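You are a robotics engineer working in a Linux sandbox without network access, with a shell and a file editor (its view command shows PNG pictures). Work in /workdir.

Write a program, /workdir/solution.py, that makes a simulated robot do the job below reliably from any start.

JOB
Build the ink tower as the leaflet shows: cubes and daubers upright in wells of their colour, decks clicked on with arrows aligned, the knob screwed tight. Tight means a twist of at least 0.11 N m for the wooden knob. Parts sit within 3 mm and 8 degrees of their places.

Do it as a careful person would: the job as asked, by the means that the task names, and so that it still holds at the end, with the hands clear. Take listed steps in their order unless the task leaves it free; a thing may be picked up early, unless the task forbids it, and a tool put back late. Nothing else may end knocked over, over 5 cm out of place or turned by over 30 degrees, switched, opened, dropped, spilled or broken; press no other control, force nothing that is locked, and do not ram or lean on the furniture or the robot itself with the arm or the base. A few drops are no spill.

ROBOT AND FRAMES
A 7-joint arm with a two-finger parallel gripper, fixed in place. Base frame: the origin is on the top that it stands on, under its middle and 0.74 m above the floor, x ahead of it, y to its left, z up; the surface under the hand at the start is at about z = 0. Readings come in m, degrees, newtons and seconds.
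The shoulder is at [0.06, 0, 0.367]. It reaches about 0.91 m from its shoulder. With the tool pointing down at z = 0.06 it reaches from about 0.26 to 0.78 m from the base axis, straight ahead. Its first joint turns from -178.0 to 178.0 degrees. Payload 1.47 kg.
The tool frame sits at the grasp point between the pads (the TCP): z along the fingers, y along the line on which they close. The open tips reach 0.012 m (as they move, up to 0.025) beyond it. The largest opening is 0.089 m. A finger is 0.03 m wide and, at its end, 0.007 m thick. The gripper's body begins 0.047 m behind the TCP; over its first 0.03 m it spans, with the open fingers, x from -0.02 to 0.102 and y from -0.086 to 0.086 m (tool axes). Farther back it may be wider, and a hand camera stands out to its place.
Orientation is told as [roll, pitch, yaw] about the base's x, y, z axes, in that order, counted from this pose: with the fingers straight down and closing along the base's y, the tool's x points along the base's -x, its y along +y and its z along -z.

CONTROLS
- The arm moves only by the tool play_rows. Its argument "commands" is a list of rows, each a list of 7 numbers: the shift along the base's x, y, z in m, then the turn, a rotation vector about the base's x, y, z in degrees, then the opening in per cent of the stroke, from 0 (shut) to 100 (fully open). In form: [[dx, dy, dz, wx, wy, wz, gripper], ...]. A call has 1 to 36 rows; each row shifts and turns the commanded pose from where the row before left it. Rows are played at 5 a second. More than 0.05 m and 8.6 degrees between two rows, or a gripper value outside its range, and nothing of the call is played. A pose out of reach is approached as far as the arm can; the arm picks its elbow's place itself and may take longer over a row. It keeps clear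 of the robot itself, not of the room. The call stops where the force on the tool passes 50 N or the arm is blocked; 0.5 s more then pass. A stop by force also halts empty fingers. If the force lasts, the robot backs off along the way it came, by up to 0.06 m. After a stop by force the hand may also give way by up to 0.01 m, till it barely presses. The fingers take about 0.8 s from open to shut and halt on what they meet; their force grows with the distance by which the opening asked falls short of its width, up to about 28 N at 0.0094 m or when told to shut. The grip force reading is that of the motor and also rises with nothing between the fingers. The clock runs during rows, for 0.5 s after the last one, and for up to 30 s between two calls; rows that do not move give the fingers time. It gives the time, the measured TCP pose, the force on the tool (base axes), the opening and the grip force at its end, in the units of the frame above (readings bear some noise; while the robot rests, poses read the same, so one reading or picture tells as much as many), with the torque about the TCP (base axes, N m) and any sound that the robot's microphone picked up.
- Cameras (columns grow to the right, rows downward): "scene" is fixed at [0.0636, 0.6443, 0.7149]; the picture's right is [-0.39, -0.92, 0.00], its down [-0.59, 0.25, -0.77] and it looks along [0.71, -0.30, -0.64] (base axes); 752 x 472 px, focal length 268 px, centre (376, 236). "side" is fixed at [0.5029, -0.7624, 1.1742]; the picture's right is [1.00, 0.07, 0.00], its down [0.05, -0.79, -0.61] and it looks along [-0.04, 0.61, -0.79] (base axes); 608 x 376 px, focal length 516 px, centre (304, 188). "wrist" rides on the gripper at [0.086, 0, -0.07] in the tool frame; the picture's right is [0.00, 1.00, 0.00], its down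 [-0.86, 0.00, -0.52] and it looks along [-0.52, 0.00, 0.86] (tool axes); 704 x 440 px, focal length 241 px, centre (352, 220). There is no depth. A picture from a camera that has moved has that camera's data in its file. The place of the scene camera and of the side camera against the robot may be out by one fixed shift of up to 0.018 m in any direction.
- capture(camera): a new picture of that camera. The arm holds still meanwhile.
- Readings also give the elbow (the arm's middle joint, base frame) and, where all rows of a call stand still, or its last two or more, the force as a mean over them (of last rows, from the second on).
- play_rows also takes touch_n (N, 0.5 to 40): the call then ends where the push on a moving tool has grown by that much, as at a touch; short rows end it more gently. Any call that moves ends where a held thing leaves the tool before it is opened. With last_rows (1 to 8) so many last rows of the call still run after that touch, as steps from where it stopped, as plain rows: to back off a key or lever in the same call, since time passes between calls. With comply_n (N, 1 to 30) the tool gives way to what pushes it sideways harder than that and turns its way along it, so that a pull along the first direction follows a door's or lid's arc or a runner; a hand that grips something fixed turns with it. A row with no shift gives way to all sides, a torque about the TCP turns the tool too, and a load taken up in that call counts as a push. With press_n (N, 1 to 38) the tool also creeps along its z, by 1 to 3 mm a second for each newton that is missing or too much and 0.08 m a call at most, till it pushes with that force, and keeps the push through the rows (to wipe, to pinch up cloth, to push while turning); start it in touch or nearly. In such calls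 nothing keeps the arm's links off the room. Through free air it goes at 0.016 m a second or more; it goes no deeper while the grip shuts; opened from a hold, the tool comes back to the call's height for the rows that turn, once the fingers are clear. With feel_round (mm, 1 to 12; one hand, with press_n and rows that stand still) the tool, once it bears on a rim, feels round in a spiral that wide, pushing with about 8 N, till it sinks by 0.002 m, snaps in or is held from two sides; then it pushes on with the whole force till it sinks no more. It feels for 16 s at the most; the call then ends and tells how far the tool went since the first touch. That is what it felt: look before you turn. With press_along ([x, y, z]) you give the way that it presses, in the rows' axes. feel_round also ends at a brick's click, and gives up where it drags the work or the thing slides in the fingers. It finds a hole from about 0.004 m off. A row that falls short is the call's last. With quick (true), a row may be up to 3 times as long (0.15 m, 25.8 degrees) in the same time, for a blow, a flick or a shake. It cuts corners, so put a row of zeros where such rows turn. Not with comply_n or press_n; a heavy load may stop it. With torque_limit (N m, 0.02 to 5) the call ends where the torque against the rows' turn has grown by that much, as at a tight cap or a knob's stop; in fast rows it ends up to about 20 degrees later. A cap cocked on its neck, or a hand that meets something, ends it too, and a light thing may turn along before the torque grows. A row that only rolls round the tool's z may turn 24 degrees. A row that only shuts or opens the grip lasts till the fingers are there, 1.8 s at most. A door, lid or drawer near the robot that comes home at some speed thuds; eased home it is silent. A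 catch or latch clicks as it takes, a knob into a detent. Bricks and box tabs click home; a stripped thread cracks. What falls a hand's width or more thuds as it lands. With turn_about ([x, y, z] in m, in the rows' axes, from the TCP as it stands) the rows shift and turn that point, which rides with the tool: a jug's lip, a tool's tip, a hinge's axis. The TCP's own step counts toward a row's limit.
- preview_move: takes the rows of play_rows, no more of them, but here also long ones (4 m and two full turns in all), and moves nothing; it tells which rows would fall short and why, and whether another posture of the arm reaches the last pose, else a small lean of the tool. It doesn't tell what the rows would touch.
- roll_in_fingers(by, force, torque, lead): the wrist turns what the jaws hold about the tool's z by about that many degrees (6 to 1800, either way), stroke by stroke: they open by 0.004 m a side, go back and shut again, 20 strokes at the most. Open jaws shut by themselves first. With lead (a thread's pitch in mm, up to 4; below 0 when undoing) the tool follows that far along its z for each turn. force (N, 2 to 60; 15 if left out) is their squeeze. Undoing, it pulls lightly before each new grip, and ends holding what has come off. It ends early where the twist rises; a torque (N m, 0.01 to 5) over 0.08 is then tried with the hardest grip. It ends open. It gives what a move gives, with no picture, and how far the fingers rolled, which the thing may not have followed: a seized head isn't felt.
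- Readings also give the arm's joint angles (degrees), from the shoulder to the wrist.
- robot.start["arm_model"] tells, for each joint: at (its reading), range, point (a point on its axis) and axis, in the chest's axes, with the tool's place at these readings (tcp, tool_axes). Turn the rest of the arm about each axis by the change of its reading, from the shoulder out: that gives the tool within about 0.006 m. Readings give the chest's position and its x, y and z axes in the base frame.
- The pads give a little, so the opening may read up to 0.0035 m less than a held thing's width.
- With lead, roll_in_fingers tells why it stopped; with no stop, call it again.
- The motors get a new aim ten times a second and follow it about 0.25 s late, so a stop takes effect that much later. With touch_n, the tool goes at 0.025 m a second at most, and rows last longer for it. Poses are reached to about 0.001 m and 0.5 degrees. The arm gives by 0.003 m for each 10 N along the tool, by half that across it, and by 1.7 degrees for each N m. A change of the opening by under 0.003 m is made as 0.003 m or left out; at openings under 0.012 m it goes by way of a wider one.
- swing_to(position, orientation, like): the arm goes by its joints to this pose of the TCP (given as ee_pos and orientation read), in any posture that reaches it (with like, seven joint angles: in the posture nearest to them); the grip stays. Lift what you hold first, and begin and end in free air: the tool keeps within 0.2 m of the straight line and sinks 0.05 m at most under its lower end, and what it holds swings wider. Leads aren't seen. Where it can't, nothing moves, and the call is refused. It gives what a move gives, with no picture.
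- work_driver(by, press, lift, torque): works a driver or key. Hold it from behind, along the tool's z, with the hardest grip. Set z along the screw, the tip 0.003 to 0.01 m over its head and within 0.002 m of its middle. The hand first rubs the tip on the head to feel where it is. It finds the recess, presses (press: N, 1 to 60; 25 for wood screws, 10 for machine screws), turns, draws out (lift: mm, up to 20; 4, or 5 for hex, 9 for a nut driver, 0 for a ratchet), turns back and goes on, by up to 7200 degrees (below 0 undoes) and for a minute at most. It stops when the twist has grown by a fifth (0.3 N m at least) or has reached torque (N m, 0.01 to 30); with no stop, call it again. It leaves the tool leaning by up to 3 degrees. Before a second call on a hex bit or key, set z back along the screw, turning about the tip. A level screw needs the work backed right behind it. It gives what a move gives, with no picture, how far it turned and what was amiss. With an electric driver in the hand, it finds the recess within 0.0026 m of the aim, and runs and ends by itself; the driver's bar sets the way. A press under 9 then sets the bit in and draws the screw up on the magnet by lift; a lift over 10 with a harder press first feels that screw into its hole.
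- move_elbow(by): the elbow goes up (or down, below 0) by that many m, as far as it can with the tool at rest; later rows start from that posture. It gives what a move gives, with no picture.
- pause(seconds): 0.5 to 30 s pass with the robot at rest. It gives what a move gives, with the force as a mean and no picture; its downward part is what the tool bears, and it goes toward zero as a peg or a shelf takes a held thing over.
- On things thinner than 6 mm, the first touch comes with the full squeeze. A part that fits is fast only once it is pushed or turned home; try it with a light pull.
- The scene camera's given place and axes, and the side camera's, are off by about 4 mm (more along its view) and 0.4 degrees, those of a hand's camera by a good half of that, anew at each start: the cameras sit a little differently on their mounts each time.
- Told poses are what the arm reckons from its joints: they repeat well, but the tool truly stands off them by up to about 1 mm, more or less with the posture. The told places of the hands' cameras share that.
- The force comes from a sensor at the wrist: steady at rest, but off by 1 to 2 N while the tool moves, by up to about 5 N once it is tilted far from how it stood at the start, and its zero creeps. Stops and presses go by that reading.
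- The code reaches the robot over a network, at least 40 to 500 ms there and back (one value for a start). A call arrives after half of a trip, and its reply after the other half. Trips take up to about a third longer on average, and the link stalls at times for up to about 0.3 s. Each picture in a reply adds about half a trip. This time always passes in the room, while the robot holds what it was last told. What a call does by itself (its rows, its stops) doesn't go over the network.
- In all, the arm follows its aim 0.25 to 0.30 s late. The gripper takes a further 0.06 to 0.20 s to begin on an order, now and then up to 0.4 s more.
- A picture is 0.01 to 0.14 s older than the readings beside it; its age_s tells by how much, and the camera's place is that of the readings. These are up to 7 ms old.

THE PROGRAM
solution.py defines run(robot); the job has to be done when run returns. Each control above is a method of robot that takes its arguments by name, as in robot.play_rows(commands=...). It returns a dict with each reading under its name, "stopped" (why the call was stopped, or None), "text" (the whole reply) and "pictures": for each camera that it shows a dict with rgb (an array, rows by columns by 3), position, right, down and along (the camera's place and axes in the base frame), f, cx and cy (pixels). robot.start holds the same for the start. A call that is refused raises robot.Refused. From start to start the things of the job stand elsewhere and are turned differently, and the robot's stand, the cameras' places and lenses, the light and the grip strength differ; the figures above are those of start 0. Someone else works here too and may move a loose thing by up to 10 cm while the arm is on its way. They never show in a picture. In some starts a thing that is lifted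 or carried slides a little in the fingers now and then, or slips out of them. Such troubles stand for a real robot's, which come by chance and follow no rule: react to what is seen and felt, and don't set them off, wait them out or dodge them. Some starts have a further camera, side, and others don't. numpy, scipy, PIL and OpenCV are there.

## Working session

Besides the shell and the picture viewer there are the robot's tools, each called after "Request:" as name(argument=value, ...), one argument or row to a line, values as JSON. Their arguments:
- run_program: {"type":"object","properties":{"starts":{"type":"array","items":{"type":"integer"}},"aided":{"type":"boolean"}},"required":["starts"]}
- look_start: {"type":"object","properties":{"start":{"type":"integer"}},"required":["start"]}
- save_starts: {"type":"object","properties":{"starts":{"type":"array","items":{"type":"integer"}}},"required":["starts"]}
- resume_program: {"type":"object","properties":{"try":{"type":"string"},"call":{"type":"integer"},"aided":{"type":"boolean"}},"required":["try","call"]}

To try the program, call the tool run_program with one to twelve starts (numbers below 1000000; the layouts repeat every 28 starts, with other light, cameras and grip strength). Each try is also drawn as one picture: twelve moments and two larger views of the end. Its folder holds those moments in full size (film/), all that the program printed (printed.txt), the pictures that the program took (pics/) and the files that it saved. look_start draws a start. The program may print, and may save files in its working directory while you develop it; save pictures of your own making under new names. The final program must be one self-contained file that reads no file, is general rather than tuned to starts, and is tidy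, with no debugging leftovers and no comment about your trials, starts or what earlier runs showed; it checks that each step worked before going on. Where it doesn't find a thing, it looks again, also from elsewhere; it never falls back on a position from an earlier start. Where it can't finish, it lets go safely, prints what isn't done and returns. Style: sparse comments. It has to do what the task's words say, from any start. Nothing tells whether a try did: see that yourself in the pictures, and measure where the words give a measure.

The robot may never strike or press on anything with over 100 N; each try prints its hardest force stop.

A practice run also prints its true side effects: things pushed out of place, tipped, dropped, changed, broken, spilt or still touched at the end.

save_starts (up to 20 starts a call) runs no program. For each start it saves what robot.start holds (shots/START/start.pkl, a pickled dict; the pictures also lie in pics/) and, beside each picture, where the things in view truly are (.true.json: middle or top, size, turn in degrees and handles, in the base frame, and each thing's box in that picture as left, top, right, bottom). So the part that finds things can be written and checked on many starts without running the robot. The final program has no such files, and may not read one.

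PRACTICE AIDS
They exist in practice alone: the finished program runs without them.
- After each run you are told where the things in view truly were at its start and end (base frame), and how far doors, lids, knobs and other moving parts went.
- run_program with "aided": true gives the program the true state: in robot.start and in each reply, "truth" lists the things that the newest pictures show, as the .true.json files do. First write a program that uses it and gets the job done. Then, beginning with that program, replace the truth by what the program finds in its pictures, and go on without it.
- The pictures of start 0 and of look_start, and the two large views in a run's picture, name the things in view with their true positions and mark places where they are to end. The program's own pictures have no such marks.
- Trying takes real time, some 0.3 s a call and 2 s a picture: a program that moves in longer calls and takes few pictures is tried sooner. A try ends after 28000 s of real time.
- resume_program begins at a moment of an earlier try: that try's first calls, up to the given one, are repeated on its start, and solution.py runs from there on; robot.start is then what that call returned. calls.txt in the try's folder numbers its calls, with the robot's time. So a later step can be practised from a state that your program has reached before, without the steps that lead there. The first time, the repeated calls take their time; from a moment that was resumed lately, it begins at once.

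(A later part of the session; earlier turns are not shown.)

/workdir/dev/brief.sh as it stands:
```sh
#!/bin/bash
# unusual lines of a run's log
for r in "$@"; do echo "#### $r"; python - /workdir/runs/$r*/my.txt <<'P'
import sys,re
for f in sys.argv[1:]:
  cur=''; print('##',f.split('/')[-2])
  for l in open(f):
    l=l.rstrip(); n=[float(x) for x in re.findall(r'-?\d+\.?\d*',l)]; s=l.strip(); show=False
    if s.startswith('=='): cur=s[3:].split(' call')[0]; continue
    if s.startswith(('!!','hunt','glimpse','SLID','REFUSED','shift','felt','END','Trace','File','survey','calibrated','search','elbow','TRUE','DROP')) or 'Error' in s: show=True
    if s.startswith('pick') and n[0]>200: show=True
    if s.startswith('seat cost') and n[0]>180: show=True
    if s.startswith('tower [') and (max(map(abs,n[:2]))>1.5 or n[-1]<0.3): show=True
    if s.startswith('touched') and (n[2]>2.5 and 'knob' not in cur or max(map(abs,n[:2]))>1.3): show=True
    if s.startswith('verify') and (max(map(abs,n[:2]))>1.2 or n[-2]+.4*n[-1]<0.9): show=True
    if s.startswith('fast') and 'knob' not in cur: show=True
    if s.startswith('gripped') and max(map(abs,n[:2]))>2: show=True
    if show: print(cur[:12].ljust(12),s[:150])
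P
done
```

Request:
run_program(
  starts=[274,280,281,282,283,285,286,287,289,290],
)

```text
start 274: the program ran to its end; ended at 1015 s after 483 calls; force stops 0; side effects: none; picture: runs/030_start274/film.png
truly, at the start (base frame, m): tower base middle [0.385, 0.122, 0.03], turned -57.0 degrees; sealed pink cube middle [0.373, -0.016, 0.011], turned 30.0 degrees; sealed orange cube middle [0.149, -0.335, 0.011], turned 59.0 degrees; sealed red cube middle [0.726, 0.282, 0.011], turned 124.0 degrees; sealed purple cube middle [0.743, 0.058, 0.011], turned 1.0 degrees; sealed yellow cube middle [0.532, 0.201, 0.011], turned 28.0 degrees; sealed green cube middle [0.274, 0.086, 0.011], turned -127.0 degrees; sealed teal cube middle [0.82, 0.007, 0.011], turned -85.0 degrees; sealed blue cube middle [0.185, -0.015, 0.011], turned -83.0 degrees; pink dauber middle [0.26, -0.276, 0.02], turned -52.0 degrees; red dauber middle [0.561, -0.07, 0.02], turned 111.0 degrees; green dauber middle [0.197, -0.38, 0.02], turned 60.0 degrees; blue dauber middle [0.52, 0.043, 0.02], turned -38.0 degrees; cube deck middle [0.628, 0.157, 0.025], turned -128.0 degrees; dauber deck middle [0.339, -0.165, 0.033], turned 134.0 degrees; wooden knob middle [0.328, -0.326, 0.015], turned 22.0 degrees
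truly, at the end (base frame, m): tower base middle [0.385, 0.122, 0.03], turned -57.0 degrees; sealed pink cube middle [0.346, 0.131, 0.026], turned -57.0 degrees; sealed orange cube middle [0.377, 0.083, 0.026], turned 123.0 degrees; sealed red cube middle [0.425, 0.114, 0.026], turned -147.0 degrees; sealed purple cube middle [0.394, 0.163, 0.026], turned -57.0 degrees; sealed yellow cube middle [0.345, 0.131, 0.067], turned 33.0 degrees; sealed green cube middle [0.377, 0.082, 0.067], turned -147.0 degrees; sealed teal cube middle [0.425, 0.114, 0.067], turned 123.0 degrees; sealed blue cube middle [0.394, 0.162, 0.067], turned -57.0 degrees; pink dauber middle [0.346, 0.131, 0.117], turned -109.0 degrees; red dauber middle [0.377, 0.083, 0.117], turned 175.0 degrees; green dauber middle [0.425, 0.114, 0.117], turned -117.0 degrees; blue dauber middle [0.393, 0.162, 0.117], turned 146.0 degrees; cube deck middle [0.385, 0.122, 0.076], turned -57.0 degrees; dauber deck middle [0.385, 0.122, 0.125], turned -57.0 degrees; wooden knob middle [0.385, 0.122, 0.164], turned 175.0 degrees
Trouble: the fingers did not get a proper hold of the pink cube
The tower is built and its knob is tight.

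start 280: the program ran to its end; ended at 941 s after 455 calls; force stops 0; side effects: none; picture: runs/030_start280/film.png
truly, at the start (base frame, m): tower base middle [0.36, -0.048, 0.03], turned -72.0 degrees; sealed pink cube middle [0.088, 0.313, 0.011], turned 74.0 degrees; sealed orange cube middle [0.612, -0.158, 0.011], turned -114.0 degrees; sealed red cube middle [0.372, 0.385, 0.011], turned 56.0 degrees; sealed purple cube middle [0.445, 0.164, 0.011], turned 68.0 degrees; sealed yellow cube middle [0.207, 0.031, 0.011], turned -1.0 degrees; sealed green cube middle [0.503, -0.151, 0.011], turned 56.0 degrees; sealed teal cube middle [0.195, 0.163, 0.011], turned -96.0 degrees; sealed blue cube middle [0.417, 0.092, 0.011], turned 105.0 degrees; pink dauber middle [0.526, -0.218, 0.02], turned -71.0 degrees; red dauber middle [0.239, 0.318, 0.02], turned 12.0 degrees; green dauber middle [0.714, -0.107, 0.02], turned -36.0 degrees; blue dauber middle [0.265, 0.358, 0.02], turned -9.0 degrees; cube deck middle [0.333, 0.214, 0.025], turned -139.0 degrees; dauber deck middle [0.509, 0.042, 0.033], turned 50.0 degrees; wooden knob middle [0.794, 0.005, 0.015], turned 100.0 degrees
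truly, at the end (base frame, m): tower base middle [0.36, -0.048, 0.03], turned -72.0 degrees; sealed pink cube middle [0.324, -0.029, 0.026], turned 18.0 degrees; sealed orange cube middle [0.342, -0.085, 0.026], turned -72.0 degrees; sealed red cube middle [0.397, -0.067, 0.026], turned 109.0 degrees; sealed purple cube middle [0.379, -0.012, 0.026], turned 18.0 degrees; sealed yellow cube middle [0.324, -0.03, 0.067], turned -72.0 degrees; sealed green cube middle [0.342, -0.085, 0.067], turned 108.0 degrees; sealed teal cube middle [0.397, -0.067, 0.067], turned 108.0 degrees; sealed blue cube middle [0.378, -0.011, 0.067], turned 19.0 degrees; pink dauber middle [0.324, -0.03, 0.117], turned 68.0 degrees; red dauber middle [0.342, -0.084, 0.117], turned 30.0 degrees; green dauber middle [0.397, -0.066, 0.117], turned 42.0 degrees; blue dauber middle [0.379, -0.011, 0.117], turned 39.0 degrees; cube deck middle [0.36, -0.048, 0.076], turned -72.0 degrees; dauber deck middle [0.36, -0.048, 0.125], turned -72.0 degrees; wooden knob middle [0.36, -0.048, 0.164], turned -152.0 degrees
The tower is built and its knob is tight.

start 281: the program ran to its end; ended at 1020 s after 465 calls; force stops 0; side effects: none; picture: runs/030_start281/film.png
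truly, at the start (base frame, m): tower base middle [0.207, -0.361, 0.03], turned -112.0 degrees; sealed pink cube middle [0.208, -0.128, 0.011], turned -122.0 degrees; sealed orange cube middle [0.511, -0.619, 0.011], turned 5.0 degrees; sealed red cube middle [0.302, -0.055, 0.011], turned 91.0 degrees; sealed purple cube middle [0.485, -0.068, 0.011], turned 176.0 degrees; sealed yellow cube middle [0.312, 0.005, 0.011], turned -173.0 degrees; sealed green cube middle [0.424, -0.542, 0.011], turned 18.0 degrees; sealed teal cube middle [0.387, -0.02, 0.011], turned 105.0 degrees; sealed blue cube middle [0.389, -0.406, 0.011], turned 1.0 degrees; pink dauber middle [0.312, -0.497, 0.02], turned 145.0 degrees; red dauber middle [0.445, -0.011, 0.02], turned -38.0 degrees; green dauber middle [0.061, -0.354, 0.02], turned 117.0 degrees; blue dauber middle [0.216, 0.095, 0.02], turned 53.0 degrees; cube deck middle [0.404, -0.214, 0.025], turned 85.0 degrees; dauber deck middle [0.203, -0.59, 0.033], turned -127.0 degrees; wooden knob middle [0.171, -0.727, 0.015], turned -129.0 degrees
truly, at the end (base frame, m): tower base middle [0.207, -0.361, 0.03], turned -113.0 degrees; sealed pink cube middle [0.191, -0.323, 0.026], turned -113.0 degrees; sealed orange cube middle [0.169, -0.377, 0.026], turned -23.0 degrees; sealed red cube middle [0.223, -0.399, 0.026], turned -113.0 degrees; sealed purple cube middle [0.245, -0.345, 0.026], turned 68.0 degrees; sealed yellow cube middle [0.191, -0.323, 0.067], turned 158.0 degrees; sealed green cube middle [0.169, -0.377, 0.067], turned 67.0 degrees; sealed teal cube middle [0.223, -0.399, 0.067], turned -112.0 degrees; sealed blue cube middle [0.245, -0.345, 0.067], turned -22.0 degrees; pink dauber middle [0.192, -0.323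, 0.117], turned -117.0 degrees; red dauber middle [0.169, -0.377, 0.117], turned 0.0 degrees; green dauber middle [0.223, -0.399, 0.117], turned -86.0 degrees; blue dauber middle [0.245, -0.345, 0.117], turned -119.0 degrees; cube deck middle [0.207, -0.361, 0.076], turned -113.0 degrees; dauber deck middle [0.207, -0.361, 0.125], turned -112.0 degrees; wooden knob middle [0.207, -0.361, 0.164], turned -62.0 degrees
Trouble: the knob is not tight yet
The tower is built and its knob is tight.

start 282: the program ran to its end; ended at 961 s after 448 calls; force stops 0; side effects: none; picture: runs/030_start282/film.png
truly, at the start (base frame, m): tower base middle [0.206, -0.299, 0.03], turned -94.0 degrees; sealed pink cube middle [0.177, 0.031, 0.011], turned -162.0 degrees; sealed orange cube middle [0.322, -0.345, 0.011], turned -38.0 degrees; sealed red cube middle [0.415, -0.107, 0.011], turned -95.0 degrees; sealed purple cube middle [0.28, -0.433, 0.011], turned 157.0 degrees; sealed yellow cube middle [0.461, 0.014, 0.011], turned -2.0 degrees; sealed green cube middle [0.106, -0.607, 0.011], turned -102.0 degrees; sealed teal cube middle [0.573, 0.063, 0.011], turned 160.0 degrees; sealed blue cube middle [0.119, -0.444, 0.011], turned -112.0 degrees; pink dauber middle [0.268, -0.548, 0.02], turned -150.0 degrees; red dauber middle [0.309, 0.079, 0.02], turned -16.0 degrees; green dauber middle [0.219, -0.539, 0.02], turned 155.0 degrees; blue dauber middle [0.405, -0.202, 0.02], turned -129.0 degrees; cube deck middle [0.317, -0.098, 0.025], turned -79.0 degrees; dauber deck middle [0.381, -0.446, 0.033], turned -88.0 degrees; wooden knob middle [0.078, -0.335, 0.015], turned 178.0 degrees
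truly, at the end (base frame, m): tower base middle [0.206, -0.3, 0.03], turned -94.0 degrees; sealed pink cube middle [0.179, -0.269, 0.026], turned -4.0 degrees; sealed orange cube middle [0.175, -0.326, 0.026], turned -94.0 degrees; sealed red cube middle [0.232, -0.331, 0.026], turned -4.0 degrees; sealed purple cube middle [0.237, -0.273, 0.026], turned 176.0 degrees; sealed yellow cube middle [0.179, -0.269, 0.067], turned 86.0 degrees; sealed green cube middle [0.175, -0.326, 0.067], turned -94.0 degrees; sealed teal cube middle [0.233, -0.331, 0.067], turned -94.0 degrees; sealed blue cube middle [0.237, -0.273, 0.067], turned -94.0 degrees; pink dauber middle [0.179, -0.269, 0.117], turned -32.0 degrees; red dauber middle [0.175, -0.327, 0.117], turned -20.0 degrees; green dauber middle [0.232, -0.331, 0.117], turned -89.0 degrees; blue dauber middle [0.237, -0.273, 0.117], turned -106.0 degrees; cube deck middle [0.206, -0.3, 0.076], turned -94.0 degrees; dauber deck middle [0.206, -0.3, 0.125], turned -94.0 degrees; wooden knob middle [0.206, -0.3, 0.164], turned -97.0 degrees
The tower is built and its knob is tight.

start 283: the program ran to its end; ended at 945 s after 457 calls; force stops 0; side effects: none; picture: runs/030_start283/film.png
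truly, at the start (base frame, m): tower base middle [0.327, -0.081, 0.03], turned -98.0 degrees; sealed pink cube middle [0.27, 0.305, 0.011], turned -121.0 degrees; sealed orange cube middle [0.485, -0.121, 0.011], turned 54.0 degrees; sealed red cube middle [0.175, 0.356, 0.011], turned 13.0 degrees; sealed purple cube middle [0.23, 0.113, 0.011], turned -78.0 degrees; sealed yellow cube middle [0.26, 0.167, 0.011], turned -37.0 degrees; sealed green cube middle [0.744, -0.153, 0.011], turned -105.0 degrees; sealed teal cube middle [0.377, 0.233, 0.011], turned 123.0 degrees; sealed blue cube middle [0.69, -0.027, 0.011], turned 118.0 degrees; pink dauber middle [0.456, -0.309, 0.02], turned 30.0 degrees; red dauber middle [0.227, 0.214, 0.02], turned -153.0 degrees; green dauber middle [0.645, -0.156, 0.02], turned 34.0 degrees; blue dauber middle [0.417, 0.268, 0.02], turned -18.0 degrees; cube deck middle [0.432, 0.06, 0.025], turned -79.0 degrees; dauber deck middle [0.576, -0.064, 0.033], turned -38.0 degrees; wooden knob middle [0.663, -0.25, 0.015], turned -17.0 degrees
truly, at the end (base frame, m): tower base middle [0.327, -0.081, 0.03], turned -98.0 degrees; sealed pink cube middle [0.302, -0.049, 0.026], turned 82.0 degrees; sealed orange cube middle [0.295, -0.105, 0.026], turned 82.0 degrees; sealed red cube middle [0.352, -0.114, 0.026], turned -98.0 degrees; sealed purple cube middle [0.36, -0.056, 0.026], turned -98.0 degrees; sealed yellow cube middle [0.302, -0.048, 0.067], turned -8.0 degrees; sealed green cube middle [0.294, -0.105, 0.067], turned 172.0 degrees; sealed teal cube middle [0.352, -0.114, 0.067], turned 82.0 degrees; sealed blue cube middle [0.36, -0.056, 0.067], turned 172.0 degrees; pink dauber middle [0.302, -0.048, 0.117], turned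 81.0 degrees; red dauber middle [0.295, -0.105, 0.117], turned -132.0 degrees; green dauber middle [0.352, -0.113, 0.117], turned 117.0 degrees; blue dauber middle [0.36, -0.056, 0.117], turned 33.0 degrees; cube deck middle [0.327, -0.081, 0.076], turned -98.0 degrees; dauber deck middle [0.327, -0.081, 0.125], turned -98.0 degrees; wooden knob middle [0.327, -0.081, 0.164], turned 95.0 degrees
Trouble: the fingers did not get a proper hold of the green cube
Trouble: the green cube slipped out of the fingers
The tower is built and its knob is tight.

start 285: the program ran to its end; ended at 1025 s after 429 calls; force stops 0; side effects: none; picture: runs/030_start285/film.png
truly, at the start (base frame, m): tower base middle [0.151, -0.301, 0.03], turned -87.0 degrees; sealed pink cube middle [0.222, -0.134, 0.011], turned 141.0 degrees; sealed orange cube middle [0.267, -0.398, 0.011], turned 54.0 degrees; sealed red cube middle [0.256, -0.193, 0.011], turned 160.0 degrees; sealed purple cube middle [0.133, -0.41, 0.011], turned -118.0 degrees; sealed yellow cube middle [0.31, -0.096, 0.011], turned 52.0 degrees; sealed green cube middle [0.372, -0.353, 0.011], turned 44.0 degrees; sealed teal cube middle [0.218, -0.055, 0.011], turned 21.0 degrees; sealed blue cube middle [0.065, -0.643, 0.011], turned 6.0 degrees; pink dauber middle [0.395, -0.526, 0.02], turned 28.0 degrees; red dauber middle [0.408, -0.042, 0.02], turned -69.0 degrees; green dauber middle [0.354, -0.457, 0.02], turned 95.0 degrees; blue dauber middle [0.271, -0.244, 0.02], turned -108.0 degrees; cube deck middle [0.359, -0.215, 0.025], turned -14.0 degrees; dauber deck middle [0.304, -0.56, 0.033], turned -96.0 degrees; wooden knob middle [0.2, -0.684, 0.015], turned 168.0 degrees
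truly, at the end (base frame, m): tower base middle [0.151, -0.302, 0.03], turned -87.0 degrees; sealed pink cube middle [0.121, -0.274, 0.026], turned -177.0 degrees; sealed orange cube middle [0.124, -0.332, 0.026], turned -87.0 degrees; sealed red cube middle [0.181, -0.33, 0.026], turned -87.0 degrees; sealed purple cube middle [0.179, -0.272, 0.026], turned -88.0 degrees; sealed yellow cube middle [0.121, -0.274, 0.067], turned -177.0 degrees; sealed green cube middle [0.124, -0.332, 0.067], turned 3.0 degrees; sealed teal cube middle [0.181, -0.329, 0.067], turned -177.0 degrees; sealed blue cube middle [0.178, -0.272, 0.067], turned 3.0 degrees; pink dauber middle [0.121, -0.274, 0.117], turned 121.0 degrees; red dauber middle [0.124, -0.332, 0.117], turned -36.0 degrees; green dauber middle [0.181, -0.33, 0.117], turned -172.0 degrees; blue dauber middle [0.178, -0.272, 0.117], turned -46.0 degrees; cube deck middle [0.151, -0.302, 0.076], turned -87.0 degrees; dauber deck middle [0.151, -0.302, 0.125], turned -87.0 degrees; wooden knob middle [0.151, -0.302, 0.164], turned -129.0 degrees
The tower is built and its knob is tight.

start 286: the program ran to its end; ended at 976 s after 464 calls; force stops 0; side effects: none; picture: runs/030_start286/film.png
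truly, at the start (base frame, m): tower base middle [0.228, -0.293, 0.03], turned -58.0 degrees; sealed pink cube middle [0.385, 0.021, 0.011], turned -146.0 degrees; sealed orange cube middle [0.367, -0.318, 0.011], turned -125.0 degrees; sealed red cube middle [0.326, 0.2, 0.011], turned -62.0 degrees; sealed purple cube middle [0.249, 0.023, 0.011], turned -99.0 degrees; sealed yellow cube middle [0.444, 0.197, 0.011], turned 95.0 degrees; sealed green cube middle [0.336, -0.587, 0.011], turned -113.0 degrees; sealed teal cube middle [0.197, -0.164, 0.011], turned -81.0 degrees; sealed blue cube middle [0.375, -0.519, 0.011], turned -169.0 degrees; pink dauber middle [0.49, -0.507, 0.02], turned -116.0 degrees; red dauber middle [0.163, 0.017, 0.02], turned 75.0 degrees; green dauber middle [0.373, -0.244, 0.02], turned 27.0 degrees; blue dauber middle [0.444, 0.03, 0.02], turned 51.0 degrees; cube deck middle [0.369, -0.082, 0.025], turned -91.0 degrees; dauber deck middle [0.218, -0.659, 0.033], turned 6.0 degrees; wooden knob middle [0.396, -0.671, 0.015], turned 28.0 degrees
truly, at the end (base frame, m): tower base middle [0.228, -0.294, 0.03], turned -58.0 degrees; sealed pink cube middle [0.188, -0.285, 0.026], turned 32.0 degrees; sealed orange cube middle [0.219, -0.333, 0.026], turned -148.0 degrees; sealed red cube middle [0.267, -0.303, 0.026], turned 32.0 degrees; sealed purple cube middle [0.238, -0.254, 0.026], turned 122.0 degrees; sealed yellow cube middle [0.188, -0.285, 0.067], turned 122.0 degrees; sealed green cube middle [0.218, -0.334, 0.067], turned -148.0 degrees; sealed teal cube middle [0.268, -0.303, 0.067], turned 122.0 degrees; sealed blue cube middle [0.237, -0.254, 0.067], turned -148.0 degrees; pink dauber middle [0.188, -0.285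, 0.117], turned 13.0 degrees; red dauber middle [0.219, -0.334, 0.117], turned 137.0 degrees; green dauber middle [0.268, -0.302, 0.117], turned 120.0 degrees; blue dauber middle [0.237, -0.253, 0.117], turned 53.0 degrees; cube deck middle [0.228, -0.294, 0.076], turned -58.0 degrees; dauber deck middle [0.228, -0.294, 0.125], turned -58.0 degrees; wooden knob middle [0.228, -0.294, 0.164], turned 61.0 degrees
Trouble: the purple cube sticks where it lies
The tower is built and its knob is tight.

start 287: the program ran to its end; ended at 1014 s after 445 calls; force stops 0; side effects: none; picture: runs/030_start287/film.png
truly, at the start (base frame, m): tower base middle [0.314, -0.208, 0.03], turned 102.0 degrees; sealed pink cube middle [0.554, 0.14, 0.011], turned 122.0 degrees; sealed orange cube middle [0.278, -0.59, 0.011], turned 125.0 degrees; sealed red cube middle [0.39, 0.146, 0.011], turned 139.0 degrees; sealed purple cube middle [0.252, -0.071, 0.011], turned 153.0 degrees; sealed yellow cube middle [0.384, 0.084, 0.011], turned -8.0 degrees; sealed green cube middle [0.383, -0.364, 0.011], turned -57.0 degrees; sealed teal cube middle [0.179, -0.029, 0.011], turned -125.0 degrees; sealed blue cube middle [0.278, -0.418, 0.011], turned 169.0 degrees; pink dauber middle [0.151, -0.28, 0.02], turned -148.0 degrees; red dauber middle [0.281, 0.064, 0.02], turned -115.0 degrees; green dauber middle [0.324, -0.476, 0.02], turned -121.0 degrees; blue dauber middle [0.445, -0.088, 0.02], turned 23.0 degrees; cube deck middle [0.356, -0.026, 0.025], turned 168.0 degrees; dauber deck middle [0.131, -0.48, 0.033], turned -164.0 degrees; wooden knob middle [0.46, -0.166, 0.015], turned 45.0 degrees
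truly, at the end (base frame, m): tower base middle [0.314, -0.208, 0.03], turned 102.0 degrees; sealed pink cube middle [0.348, -0.23, 0.026], turned 12.0 degrees; sealed orange cube middle [0.336, -0.173, 0.026], turned 102.0 degrees; sealed red cube middle [0.28, -0.185, 0.026], turned -78.0 degrees; sealed purple cube middle [0.292, -0.242, 0.026], turned -167.0 degrees; sealed yellow cube middle [0.348, -0.23, 0.067], turned 103.0 degrees; sealed green cube middle [0.336, -0.173, 0.067], turned -77.0 degrees; sealed teal cube middle [0.28, -0.186, 0.067], turned 103.0 degrees; sealed blue cube middle [0.292, -0.242, 0.067], turned -168.0 degrees; pink dauber middle [0.348, -0.229, 0.117], turned 135.0 degrees; red dauber middle [0.336, -0.174, 0.117], turned 109.0 degrees; green dauber middle [0.28, -0.186, 0.117], turned -19.0 degrees; blue dauber middle [0.293, -0.242, 0.117], turned 127.0 degrees; cube deck middle [0.314, -0.208, 0.076], turned 102.0 degrees; dauber deck middle [0.314, -0.208, 0.125], turned 103.0 degrees; wooden knob middle [0.314, -0.208, 0.164], turned 28.0 degrees
The tower is built and its knob is tight.

start 289: the program ran to its end; ended at 980 s after 474 calls; force stops 0; side effects: none; picture: runs/030_start289/film.png
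truly, at the start (base frame, m): tower base middle [0.165, -0.345, 0.03], turned 3.0 degrees; sealed pink cube middle [0.347, -0.252, 0.011], turned 109.0 degrees; sealed orange cube middle [0.358, -0.739, 0.011], turned 71.0 degrees; sealed red cube middle [0.448, 0.146, 0.011], turned 58.0 degrees; sealed purple cube middle [0.371, -0.355, 0.011], turned 140.0 degrees; sealed yellow cube middle [0.456, 0.032, 0.011], turned -149.0 degrees; sealed green cube middle [0.432, -0.671, 0.011], turned -118.0 degrees; sealed teal cube middle [0.332, -0.083, 0.011], turned -133.0 degrees; sealed blue cube middle [0.516, -0.603, 0.011], turned 121.0 degrees; pink dauber middle [0.112, -0.448, 0.02], turned -159.0 degrees; red dauber middle [0.318, -0.03, 0.02], turned 63.0 degrees; green dauber middle [0.199, -0.474, 0.02], turned -26.0 degrees; blue dauber middle [0.349, -0.168, 0.02], turned 110.0 degrees; cube deck middle [0.245, -0.201, 0.025], turned 75.0 degrees; dauber deck middle [0.367, -0.57, 0.033], turned 101.0 degrees; wooden knob middle [0.263, -0.57, 0.015], turned -99.0 degrees
truly, at the end (base frame, m): tower base middle [0.165, -0.345, 0.03], turned 3.0 degrees; sealed pink cube middle [0.138, -0.375, 0.026], turned 93.0 degrees; sealed orange cube middle [0.196, -0.372, 0.026], turned -87.0 degrees; sealed red cube middle [0.193, -0.315, 0.026], turned -177.0 degrees; sealed purple cube middle [0.135, -0.318, 0.026], turned 93.0 degrees; sealed yellow cube middle [0.138, -0.376, 0.067], turned -177.0 degrees; sealed green cube middle [0.196, -0.373, 0.067], turned 3.0 degrees; sealed teal cube middle [0.193, -0.315, 0.067], turned 3.0 degrees; sealed blue cube middle [0.135, -0.318, 0.067], turned 93.0 degrees; pink dauber middle [0.138, -0.375, 0.117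], turned -6.0 degrees; red dauber middle [0.196, -0.373, 0.117], turned 126.0 degrees; green dauber middle [0.193, -0.315, 0.117], turned -83.0 degrees; blue dauber middle [0.135, -0.318, 0.117], turned 143.0 degrees; cube deck middle [0.165, -0.345, 0.076], turned 3.0 degrees; dauber deck middle [0.165, -0.345, 0.125], turned 3.0 degrees; wooden knob middle [0.165, -0.345, 0.164], turned -95.0 degrees
Trouble: the cube deck is not where it was seen
The tower is built and its knob is tight.

start 290: the program ran to its end; ended at 1160 s after 537 calls; force stops 0; side effects: none; picture: runs/030_start290/film.png
truly, at the start (base frame, m): tower base middle [0.286, 0.004, 0.03], turned -24.0 degrees; sealed pink cube middle [0.116, 0.33, 0.011], turned -28.0 degrees; sealed orange cube middle [0.721, -0.101, 0.011], turned 122.0 degrees; sealed red cube middle [0.063, 0.252, 0.011], turned -47.0 degrees; sealed purple cube middle [0.277, 0.406, 0.011], turned 122.0 degrees; sealed yellow cube middle [0.272, 0.538, 0.011], turned 21.0 degrees; sealed green cube middle [0.328, -0.234, 0.011], turned -135.0 degrees; sealed teal cube middle [0.293, 0.155, 0.011], turned -145.0 degrees; sealed blue cube middle [0.376, -0.143, 0.011], turned 140.0 degrees; pink dauber middle [0.684, 0.042, 0.02], turned -70.0 degrees; red dauber middle [0.389, 0.184, 0.02], turned -21.0 degrees; green dauber middle [0.409, 0.218, 0.02], turned -29.0 degrees; blue dauber middle [0.073, 0.443, 0.02], turned -132.0 degrees; cube deck middle [0.248, 0.299, 0.025], turned 130.0 degrees; dauber deck middle [0.532, -0.024, 0.033], turned -141.0 degrees; wooden knob middle [0.695, -0.044, 0.015], turned 176.0 degrees
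truly, at the end (base frame, m): tower base middle [0.34, 0.0, 0.03], turned -24.0 degrees; sealed pink cube middle [0.302, -0.015, 0.026], turned -113.0 degrees; sealed orange cube middle [0.355, -0.038, 0.026], turned 67.0 degrees; sealed red cube middle [0.378, 0.015, 0.026], turned -23.0 degrees; sealed purple cube middle [0.325, 0.038, 0.026], turned 67.0 degrees; sealed yellow cube middle [0.302, -0.015, 0.067], turned 156.0 degrees; sealed green cube middle [0.355, -0.038, 0.067], turned -113.0 degrees; sealed teal cube middle [0.379, 0.015, 0.067], turned -23.0 degrees; sealed blue cube middle [0.325, 0.038, 0.067], turned 156.0 degrees; pink dauber middle [0.302, -0.015, 0.117], turned -33.0 degrees; red dauber middle [0.355, -0.038, 0.117], turned 16.0 degrees; green dauber middle [0.377, 0.015, 0.117], turned 39.0 degrees; blue dauber middle [0.325, 0.037, 0.117], turned -155.0 degrees; cube deck middle [0.34, 0.0, 0.076], turned -24.0 degrees; dauber deck middle [0.34, 0.0, 0.125], turned -24.0 degrees; wooden knob middle [0.34, 0.0, 0.164], turned -117.0 degrees
The tower is built and its knob is tight.
```

```bash
cd /workdir; cp solution.py dev/good_dev_030.py; for f in runs/030_*/my.txt; do echo "$(echo $f | cut -c6-17) n=$(grep -c rolled $f) odd=$(grep rolled $f | grep -vc '120.0 [12] None') $(grep '  twist' $f | awk '{printf "%s ", $2}')"; done; grep -E "rolled|TROUBLE" runs/030_start281/my.txt | cut -c1-170;  grep -B14 -A25 "TROUBLE" runs/030_start286/my.txt | cut -c1-190
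```

```text
030_start274 n=17 odd=2 0.12 0.14 0.14 0.19 0.18 0.19 0.43 
030_start280 n=17 odd=1 0.12 0.16 0.16 0.20 0.17 0.18 0.33 
030_start281 n=18 odd=2 0.02 0.01 0.00 0.01 0.01 0.00 0.01 0.01 0.00 0.02 0.01 0.01 0.02 0.02 0.00 0.02 0.01 0.01 0.02 0.00 0.08 0.11 0.10 0.15 0.17 0.16 0.18 0.29 
030_start282 n=17 odd=1 0.11 0.14 0.17 0.16 0.18 0.16 0.33 
030_start283 n=17 odd=1 0.10 0.11 0.13 0.16 0.17 0.18 0.34 
030_start285 n=17 odd=1 0.08 0.13 0.16 0.16 0.14 0.29 
030_start286 n=17 odd=3 0.10 0.10 0.14 0.15 0.17 0.19 0.28 
030_start287 n=17 odd=1 0.14 0.16 0.16 0.19 0.16 0.46 
030_start289 n=17 odd=2 0.11 0.16 0.15 0.21 0.19 0.22 
030_start290 n=17 odd=1 0.11 0.11 0.16 0.17 0.19 0.19 0.37 
   rolled 120.0 2 None [ 0.53 -0.23  1.35] 0.044 [-60.6  -1.6  -7.2 144.1  -0.4  37.6  74.7] 716.9
   rolled 120.0 2 None [ 0.13 -0.53 -0.35] 0.044 [-56.3  -1.5 -11.7 144.4  -0.4  36.9  74.5] 731.2
   rolled 120.0 2 None [ 0.83  0.07 -0.15] 0.044 [-52.6  -1.5 -15.1 144.3  -1.2  37.2  75.9] 744.9
   rolled 120.0 2 None [ 1.23  0.27 -0.95] 0.044 [-49.6  -1.4 -18.1 144.4  -0.9  37.   75.3] 759.7
   rolled 120.0 2 None [ 1.13 -0.03  0.25] 0.044 [-47.3  -1.5 -20.4 144.2  -1.2  37.4  75.7] 774.0
   rolled 120.0 2 None [ 0.83  0.37 -0.45] 0.044 [-45.5  -1.7 -22.3 144.5  -1.2  36.8  75.7] 787.9
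   rolled 120.0 2 None [ 0.93  0.37 -0.85] 0.044 [-43.7  -1.5 -24.1 144.4  -1.   37.   75.1] 801.8
   rolled 120.0 2 None [1.03 0.27 0.65] 0.044 [-42.6  -1.7 -25.2 144.3  -1.1  37.3  75.5] 814.8
   rolled 120.0 2 None [1.03 0.67 0.95] 0.044 [-41.8  -2.1 -26.  144.6  -1.4  36.9  75.9] 828.7
   rolled 120.0 2 None [ 0.83  0.07 -0.95] 0.044 [-40.5  -1.5 -27.3 144.3  -1.3  37.1  75.3] 843.2
   rolled 120.0 2 None [1.03 0.47 0.05] 0.044 [-39.9  -1.7 -27.8 144.3  -1.4  37.3  75.7] 857.5
   rolled 31.0 2 the twist at the wrist rose to the torque asked for [-0.57  0.37 -0.55] 0.0445 [-37.7  -1.7 -30.4 144.3  -1.   37.3 -13.9] 876.0
!! TROUBLE the knob is not tight yet call 428
   rolled 120.0 2 None [0.12 0.2  1.1 ] 0.0445 [-63.5  -1.7  -4.3 144.4  -0.2  37.2  74.7] 927.2
   rolled 120.0 2 None [-0.08 -0.2  -0.6 ] 0.0445 [-58.5  -1.4  -9.4 144.4  -0.4  36.8  74.7] 940.3
   rolled 120.0 2 None [ 0.12  0.1  -1.3 ] 0.0445 [-54.4  -1.3 -13.5 144.4  -0.3  36.9  74.5] 954.0
   rolled 120.0 2 None [-0.18  0.2  -0.2 ] 0.0445 [-51.4  -1.6 -16.5 144.5  -0.7  36.9  75.4] 967.7
   rolled 120.0 2 None [-0.18  0.2  -0.3 ] 0.0445 [-48.7  -1.6 -19.3 144.4  -0.9  36.9  74.8] 982.2
   rolled 1.0 2 the twist at the wrist rose to the torque asked for [ 0.22 -0.    0.1 ] 0.044 [-45.1  -1.6 -22.7 144.4  -1.4  37.  -36.9] 999.1
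   tower [-0.08 -0.   -0.03] z 0.25 yaw -0.04 share 0.90
   verify [-0.07 -0.2   0.  ] yaw 0.2 score 0.94 share 0.68
== purple cube call 78 time 149.5
   pick purple cube cost 165 [-189.    0.] [57.   -9.12 60.  ] 
      swing [305.7   13.16  93.05] [-189.    0.] [  3.  -4.   0. 174.   0.  10.  12.] dq 4 152.6  
      play [305.6  13.2  93.5] [-0.1   0.04  0.45] 0.0708 [0.4, -0.2, 0.4]   
   seen [-0.78  0.43  0.  ]
      play [293.   15.4  81.7] [-0.5  -0.04  0.65] 0.0461 [0.5, -0.3, 0.4]   
      play [247.2  23.   32.5] [-0.72  0.29 -0.55] 0.0461 [0.6, -0.2, 0.4] {'touch_n': 7}  
      play [248.2  23.3  33.9] [0.28 0.59 0.85] 0.0321 [1.2, -0.3, 1.6]   
   gripped [-0.2   0.04  0.  ] share 0.83
      play [248.1  23.2  33.7] [0. 0. 0.] 0.0321 [0.1, -0.3, 0.5] {'touch_n': 6} stopped in row 1: the force on the tool changed by as much as was aske 
      play [248.   23.2  33.5] [-0.29  0.55  0.06] 0.04 [0.3, -0.3, 0.3]   
      play [304.3  13.7  93.6] [-0.96  0.13  0.16] 0.04 [0.4, -0.2, 0.3]   
!! TROUBLE the purple cube sticks where it lies call 89
      play [304.9  13.5 163.3] [-0.37 -0.13 -0.14] 0.04 [0.0, -0.2, 0.3] {'touch_n': 8}  
      swing [357.79  36.33 220.  ] [55. -0.] [  7. -24.   0. 159.   0.  45. 132.] dq 2 171.8  
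   search purple cube ['purple cube']
      glimpse purple cube [248.24  23.3   20.27] 0.0059 0.94
      play [357.7  36.8 219.8] [-0.09  0.47 -0.2 ] 0.0888 [-0.1, -0.3, 0.3]   
      swing [304.69 -14.05  90.19] [55.  0.] [ -3.  -3.   0. 174.   0.   9. 122.] dq 3 176.3  
      swing [304.23 -14.46 140.32] [55.  0.] [ -2. -20.  -2. 174.  -2.  26. 123.] dq 1 178.1  
      swing [305.09  -0.83  90.19] [-217.    0.] [ -0.  -3.   0. 174.   0.   9.  37.] dq 2 180.6  
      confirm cube deck score -1.00 share 0.00 [0. 0.]
      swing [305.13  -0.29 139.96] [-217.   -0.] [  1. -20.  -2. 174.  -1.  26.  38.] dq 1 182.2  
      swing [297.5   60.55  90.19] [-129.    0.] [ 14.  -3.  -0. 174.  -0.   9. -37.] dq 2 184.5  
      swing [297.49  60.81 140.75] [-129.    0.] [ 14. -20.   0. 174.   0.  26. -37.] dq 2 186.2  
      swing [293.88  73.28  90.19] [-41.   0.] [  17.   -3.   -0.  174.   -0.    9. -122.] dq 5 188.7  
      hunt purple cube 4 flat 0.0603 0 free 0.0601 1 False [248.18  23.29  10.47] like 0.96
   pick purple cube cost 164 [-188.    0.] [57.17 -8.54 60.  ] 
      play [293.9  73.7  90.1] [ 0.02  0.42 -0.09] 0.0708 [-0.2, -0.4, 0.2]   
      swing [293.9   73.69 140.04] [-41.   0.] [  18.  -20.   -1.  174.   -1.   26. -121.] dq 0 198.0  
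      swing [305.36  14.75  93.05] [-188.    0.] [  3.  -4.   0. 174.   0.  10.  12.] dq 6 201.4  
   seen [-0.76 -0.32  0.  ]
      play [292.9  15.8  80.9] [-0.22 -0.22 -0.15] 0.0461 [-0.1, -0.4, 0.2]   
      play [247.3  23.5  33.2] [-0.12  0.53  0.15] 0.0461 [-0.3, -0.3, 0.0] {'touch_n': 7}  
      play [247.6  23.5  33.4] [0.18 0.53 0.35] 0.0321 [-0.1, -0.4, 0.3]   
   gripped [-0.22  0.02  0.  ] share 0.88
      play [255.   21.6  41.8] [-0.65 -0.12  0.1 ] 0.0321 [-0.4, -0.3, 0.0] {'touch_n': 6}  
      play [304.3  14.3  93.4] [-0.24  0.02  0.35] 0.0321 [-0.3, -0.4, 0.0]   
```

View /workdir/runs/030_start286/film.png

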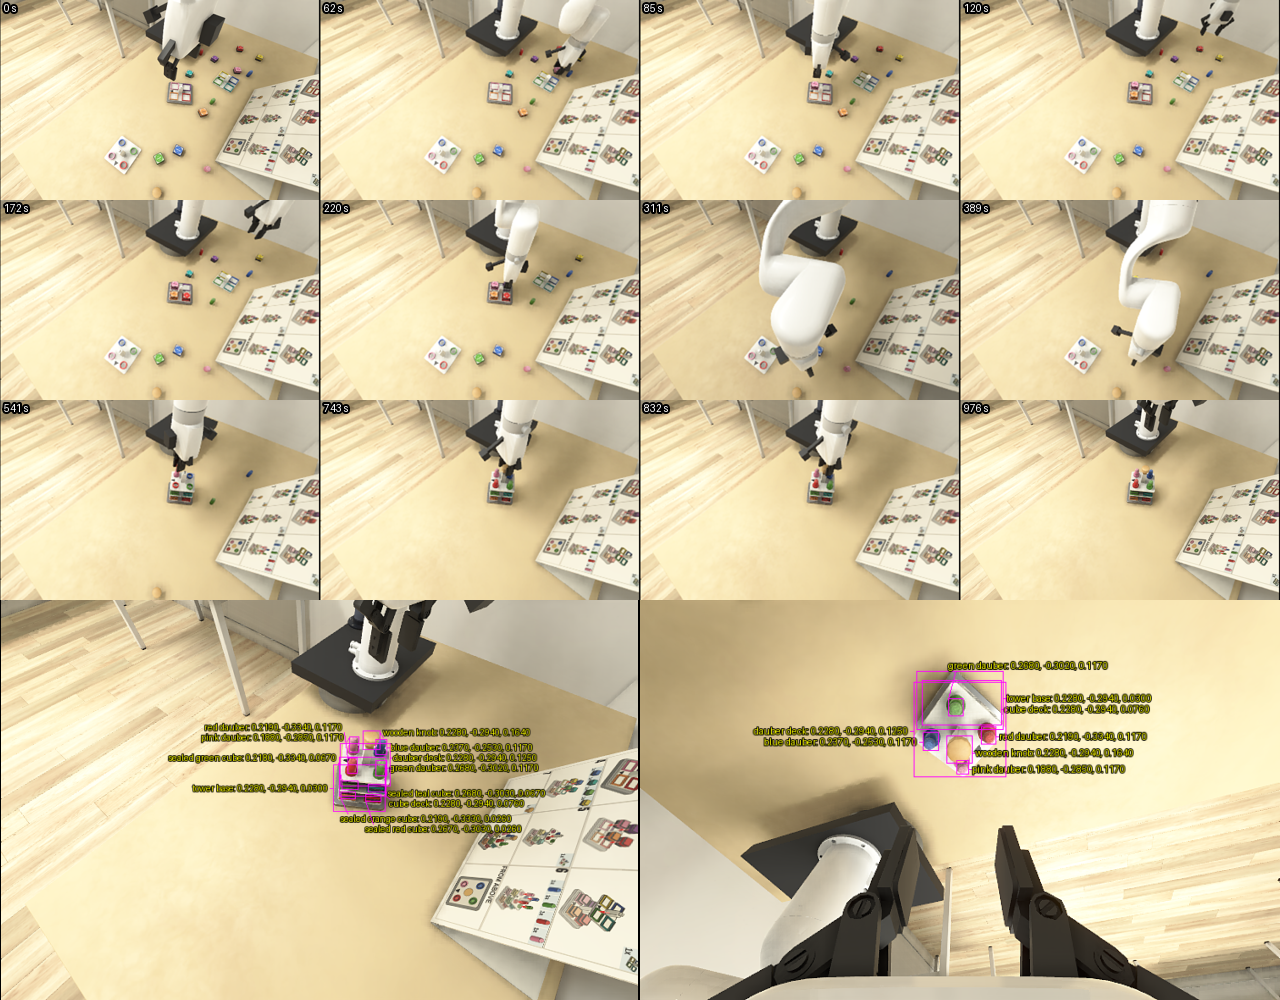

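```bash
cd /workdir; grep -il crack runs/0[23]*/my.txt | wc -l; grep -h rolled runs/030_*/my.txt | grep -v '120.0 [12] None' | cut -c1-150; dev/brief.sh 030 | grep -vE "REFUSED|touched|survey|calibrated|END|verify" | cut -c1-140
```

```text
0
   rolled 120.0 3 None [ 0.15  0.19 -0.93] 0.0444 [ 10.1  -9.   10.8 152.6   2.6  36.2  14.7] 933.7
   rolled 79.0 3 the twist at the wrist rose to the torque asked for [ 0.05  0.09 -1.13] 0.0444 [  8.9  -9.1  12.  152.7   3.1  36.   26.3] 995.0
   rolled 79.0 3 the twist at the wrist rose to the torque asked for [ 0.37 -0.15 -0.23] 0.0444 [-12.7 -17.7   4.  160.9   2.   36.9  42.2] 921.4
   rolled 31.0 2 the twist at the wrist rose to the torque asked for [-0.57  0.37 -0.55] 0.0445 [-37.7  -1.7 -30.4 144.3  -1.   37.3 -13.9] 876.0
   rolled 1.0 2 the twist at the wrist rose to the torque asked for [ 0.22 -0.    0.1 ] 0.044 [-45.1  -1.6 -22.7 144.4  -1.4  37.  -36.9] 999.1
   rolled 81.0 3 the twist at the wrist rose to the torque asked for [-0.03  0.01  0.42] 0.044 [-43.8 -12.7 -21.1 155.2  -7.9  36.9  44.3] 939.5
   rolled 82.0 3 the twist at the wrist rose to the torque asked for [ 0.33 -0.23 -1.25] 0.0445 [-17.4 -23.6   0.5 165.7   0.4  37.7  30.8] 925.3
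   rolled 81.0 3 the twist at the wrist rose to the torque asked for [-0.03  0.02 -0.32] 0.0441 [-55.1 -16.3 -19.7 158.7  -8.4  37.1  61.7] 1002.4
   rolled 120.0 3 None [ 0.14 -0.55 -0.32] 0.044 [-40.  -11.3 -21.  154.   -6.7  37.   32. ] 819.9
   rolled 120.0 3 None [ 0.34 -0.05 -0.12] 0.044 [-39.7 -11.7 -21.3 154.5  -7.3  36.6  32.3] 868.1
   rolled 81.0 3 the twist at the wrist rose to the torque asked for [0.24 0.05 0.08] 0.044 [-39.8 -11.5 -21.2 154.2  -6.8  37.   41.8] 956.4
   rolled 79.0 3 the twist at the wrist rose to the torque asked for [-0.54  0.33 -1.51] 0.0445 [-30.2 -12.8  -9.5 156.5  -3.7  36.1  53.6] 992.8
   rolled 120.0 3 None [-0.22 -0.43 -0.84] 0.0445 [-43.8  -7.6 -29.9 150.4  -6.5  35.9  38.3] 915.0
   rolled 81.0 3 the twist at the wrist rose to the torque asked for [0.08 0.17 0.16] 0.0445 [-45.8  -7.4 -27.8 150.1  -5.5  36.6  61.5] 961.2
   rolled 80.0 3 the twist at the wrist rose to the torque asked for [-0.2  -0.13 -1.43] 0.0444 [ -5.5 -23.5   6.4 165.7   4.   37.5  29.2] 1138.8
#### 030
## 030_start274
pink cube    !! TROUBLE the fingers did not get a proper hold of the pink cube call 25
pink cube    search pink cube ['pink cube']
pink cube    glimpse pink cube [ 417.64 -102.17   16.32] 0.0064 0.91
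pink cube    hunt pink cube 4 flat 0.0724 0 free 0.0721 1 False [ 419.57 -102.63   10.47] like 0.90
blue cube    tower [0.93 1.52 0.27] z 0.59 yaw 0.12 share 0.45
blue cube    tower [-1.52 -1.46 -0.31] z 0.28 yaw 0.01 share 0.74
## 030_start280
yellow cube  hunt yellow cube 4 flat 0.0444 0 free 0.0439 3 False [341.07 180.26  10.47] like 0.84
## 030_start281
blue dauber  pick blue dauber cost 211 [-150.    0.] [51.95 29.99 60.  ]
knob         !! TROUBLE the knob is not tight yet call 428
## 030_start282
             search tower base ['tower base']
             search tower base ['tower base']
             search tower base []
pink cube    pick pink cube cost 212 [-177.  -25.] [ 0.  0. 90.] aside
pink cube    hunt pink cube 4 flat 0.0409 0 free 0.0411 2 False [540.62 -39.67  10.47] like 0.86
orange cube  tower [-0.05 -0.21  0.29] z 0.19 yaw -0.15 share 0.29
green cube   tower [-0.01 -0.33  0.68] z 0.49 yaw 0.06 share 0.29
## 030_start283
cube deck    tower [ 6.8  -1.63 -0.13] z 0.44 yaw 0.30 share 0.65
green cube   !! TROUBLE the fingers did not get a proper hold of the green cube call 152
green cube   search green cube ['green cube']
green cube   glimpse green cube [ 741.39 -154.22   15.26] 0.0039 0.92
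green cube   hunt green cube 4 flat 0.0628 0 free 0.0624 3 False [ 743.31 -153.88   10.47] like 0.96
green cube   !! TROUBLE the green cube slipped out of the fingers call 179
green cube   search green cube ['green cube']
green cube   glimpse green cube [ 413.52 -140.96   14.67] 0.0031 0.92
green cube   hunt green cube 4 flat 0.0455 0 free 0.0474 0 False [ 414.37 -142.19   10.47] like 0.95
## 030_start285
             search tower base ['tower base']
             search tower base []
pink cube    hunt pink cube 4 flat 0.0177 0 free 0.0259 1 True [ 120.29 -273.47   25.13] like 0.88
## 030_start286
purple cube  !! TROUBLE the purple cube sticks where it lies call 89
purple cube  search purple cube ['purple cube']
purple cube  glimpse purple cube [248.24  23.3   20.27] 0.0059 0.94
purple cube  hunt purple cube 4 flat 0.0603 0 free 0.0601 1 False [248.18  23.29  10.47] like 0.96
## 030_start287
purple cube  SLID
teal cube    hunt teal cube 4 flat 0.0774 0 free 0.0778 1 False [397.34  38.58  10.47] like 0.98
## 030_start289
             search tower base ['tower base']
             search tower base []
cube deck    !! TROUBLE the cube deck is not where it was seen call 127
cube deck    search cube deck ['cube deck']
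cube deck    glimpse cube deck [ 272.42 -155.34   33.62] 0.0635 0.91
cube deck    hunt cube deck 4 flat 0.2677 0 free 0.2460 0 False [ 274.94 -155.47   24.5 ] like 0.92
## 030_start290
             search red cube ['red cube']
             glimpse red cube [ 23.27 763.75  18.93] 0.0000 0.00
             search red cube ['red cube']
             glimpse red cube [486.95 -12.11  31.78] 0.0000 0.00
             search red cube ['red cube']
             glimpse red cube [635.16  78.07  29.58] 0.0000 -0.17
             search red cube ['red cube']
             glimpse red cube [ 927.35 -283.56   35.44] 0.0010 0.79
             hunt red cube 2 flat 0.0000 90 free 0.0017 89 True [ 895.27 -356.42   33.1 ] like 0.78
pink cube    shift [54.88 -4.51  0.  ]
red cube     hunt red cube 2 flat 0.0001 90 free 0.0017 94 True [ 916.8  -279.5    32.65] like 0.29
red cube     search red cube ['red cube']
red cube     glimpse red cube [ 911.18 -402.36   35.46] 0.0012 0.83
red cube     hunt red cube 2 flat 0.0000 90 free 0.0006 99 True [ 921.28 -323.01   31.4 ] like 0.76
red cube     hunt red cube 2 flat 0.0010 90 free 0.0017 96 False [ 958.44 -253.45   16.  ] like 0.35
red cube     search red cube ['red cube']
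red cube     glimpse red cube [ 895.36 -346.54   34.62] 0.0013 0.80
red cube     hunt red cube 2 flat 0.0007 90 free 0.0022 92 True [ 918.44 -269.96   30.43] like 0.31
red cube     search red cube ['red cube']
red cube     glimpse red cube [376.71 -51.44  19.5 ] 0.0000 0.67
red cube     hunt red cube 4 flat -0.0024 180 free 0.0000 150 False [354.5  -36.89  10.48] like 0.72
red cube     search red cube ['red cube']
red cube     glimpse red cube [ 86.19 228.62  19.98] 0.0004 0.96
red cube     hunt red cube 4 flat 0.0214 0 free 0.0212 2 False [ 63.24 251.82  10.47] like 0.95
red cube     pick red cube cost 225 [-76. -25.] [-6.81 28.33 85.  ] aside
red cube     hunt red cube 4 flat 0.0482 0 free 0.0478 1 False [120.79 340.13  10.47] like 0.96
cube deck    fast True
green dauber gripped [-2.47 -0.07  0.01] share 0.51
```

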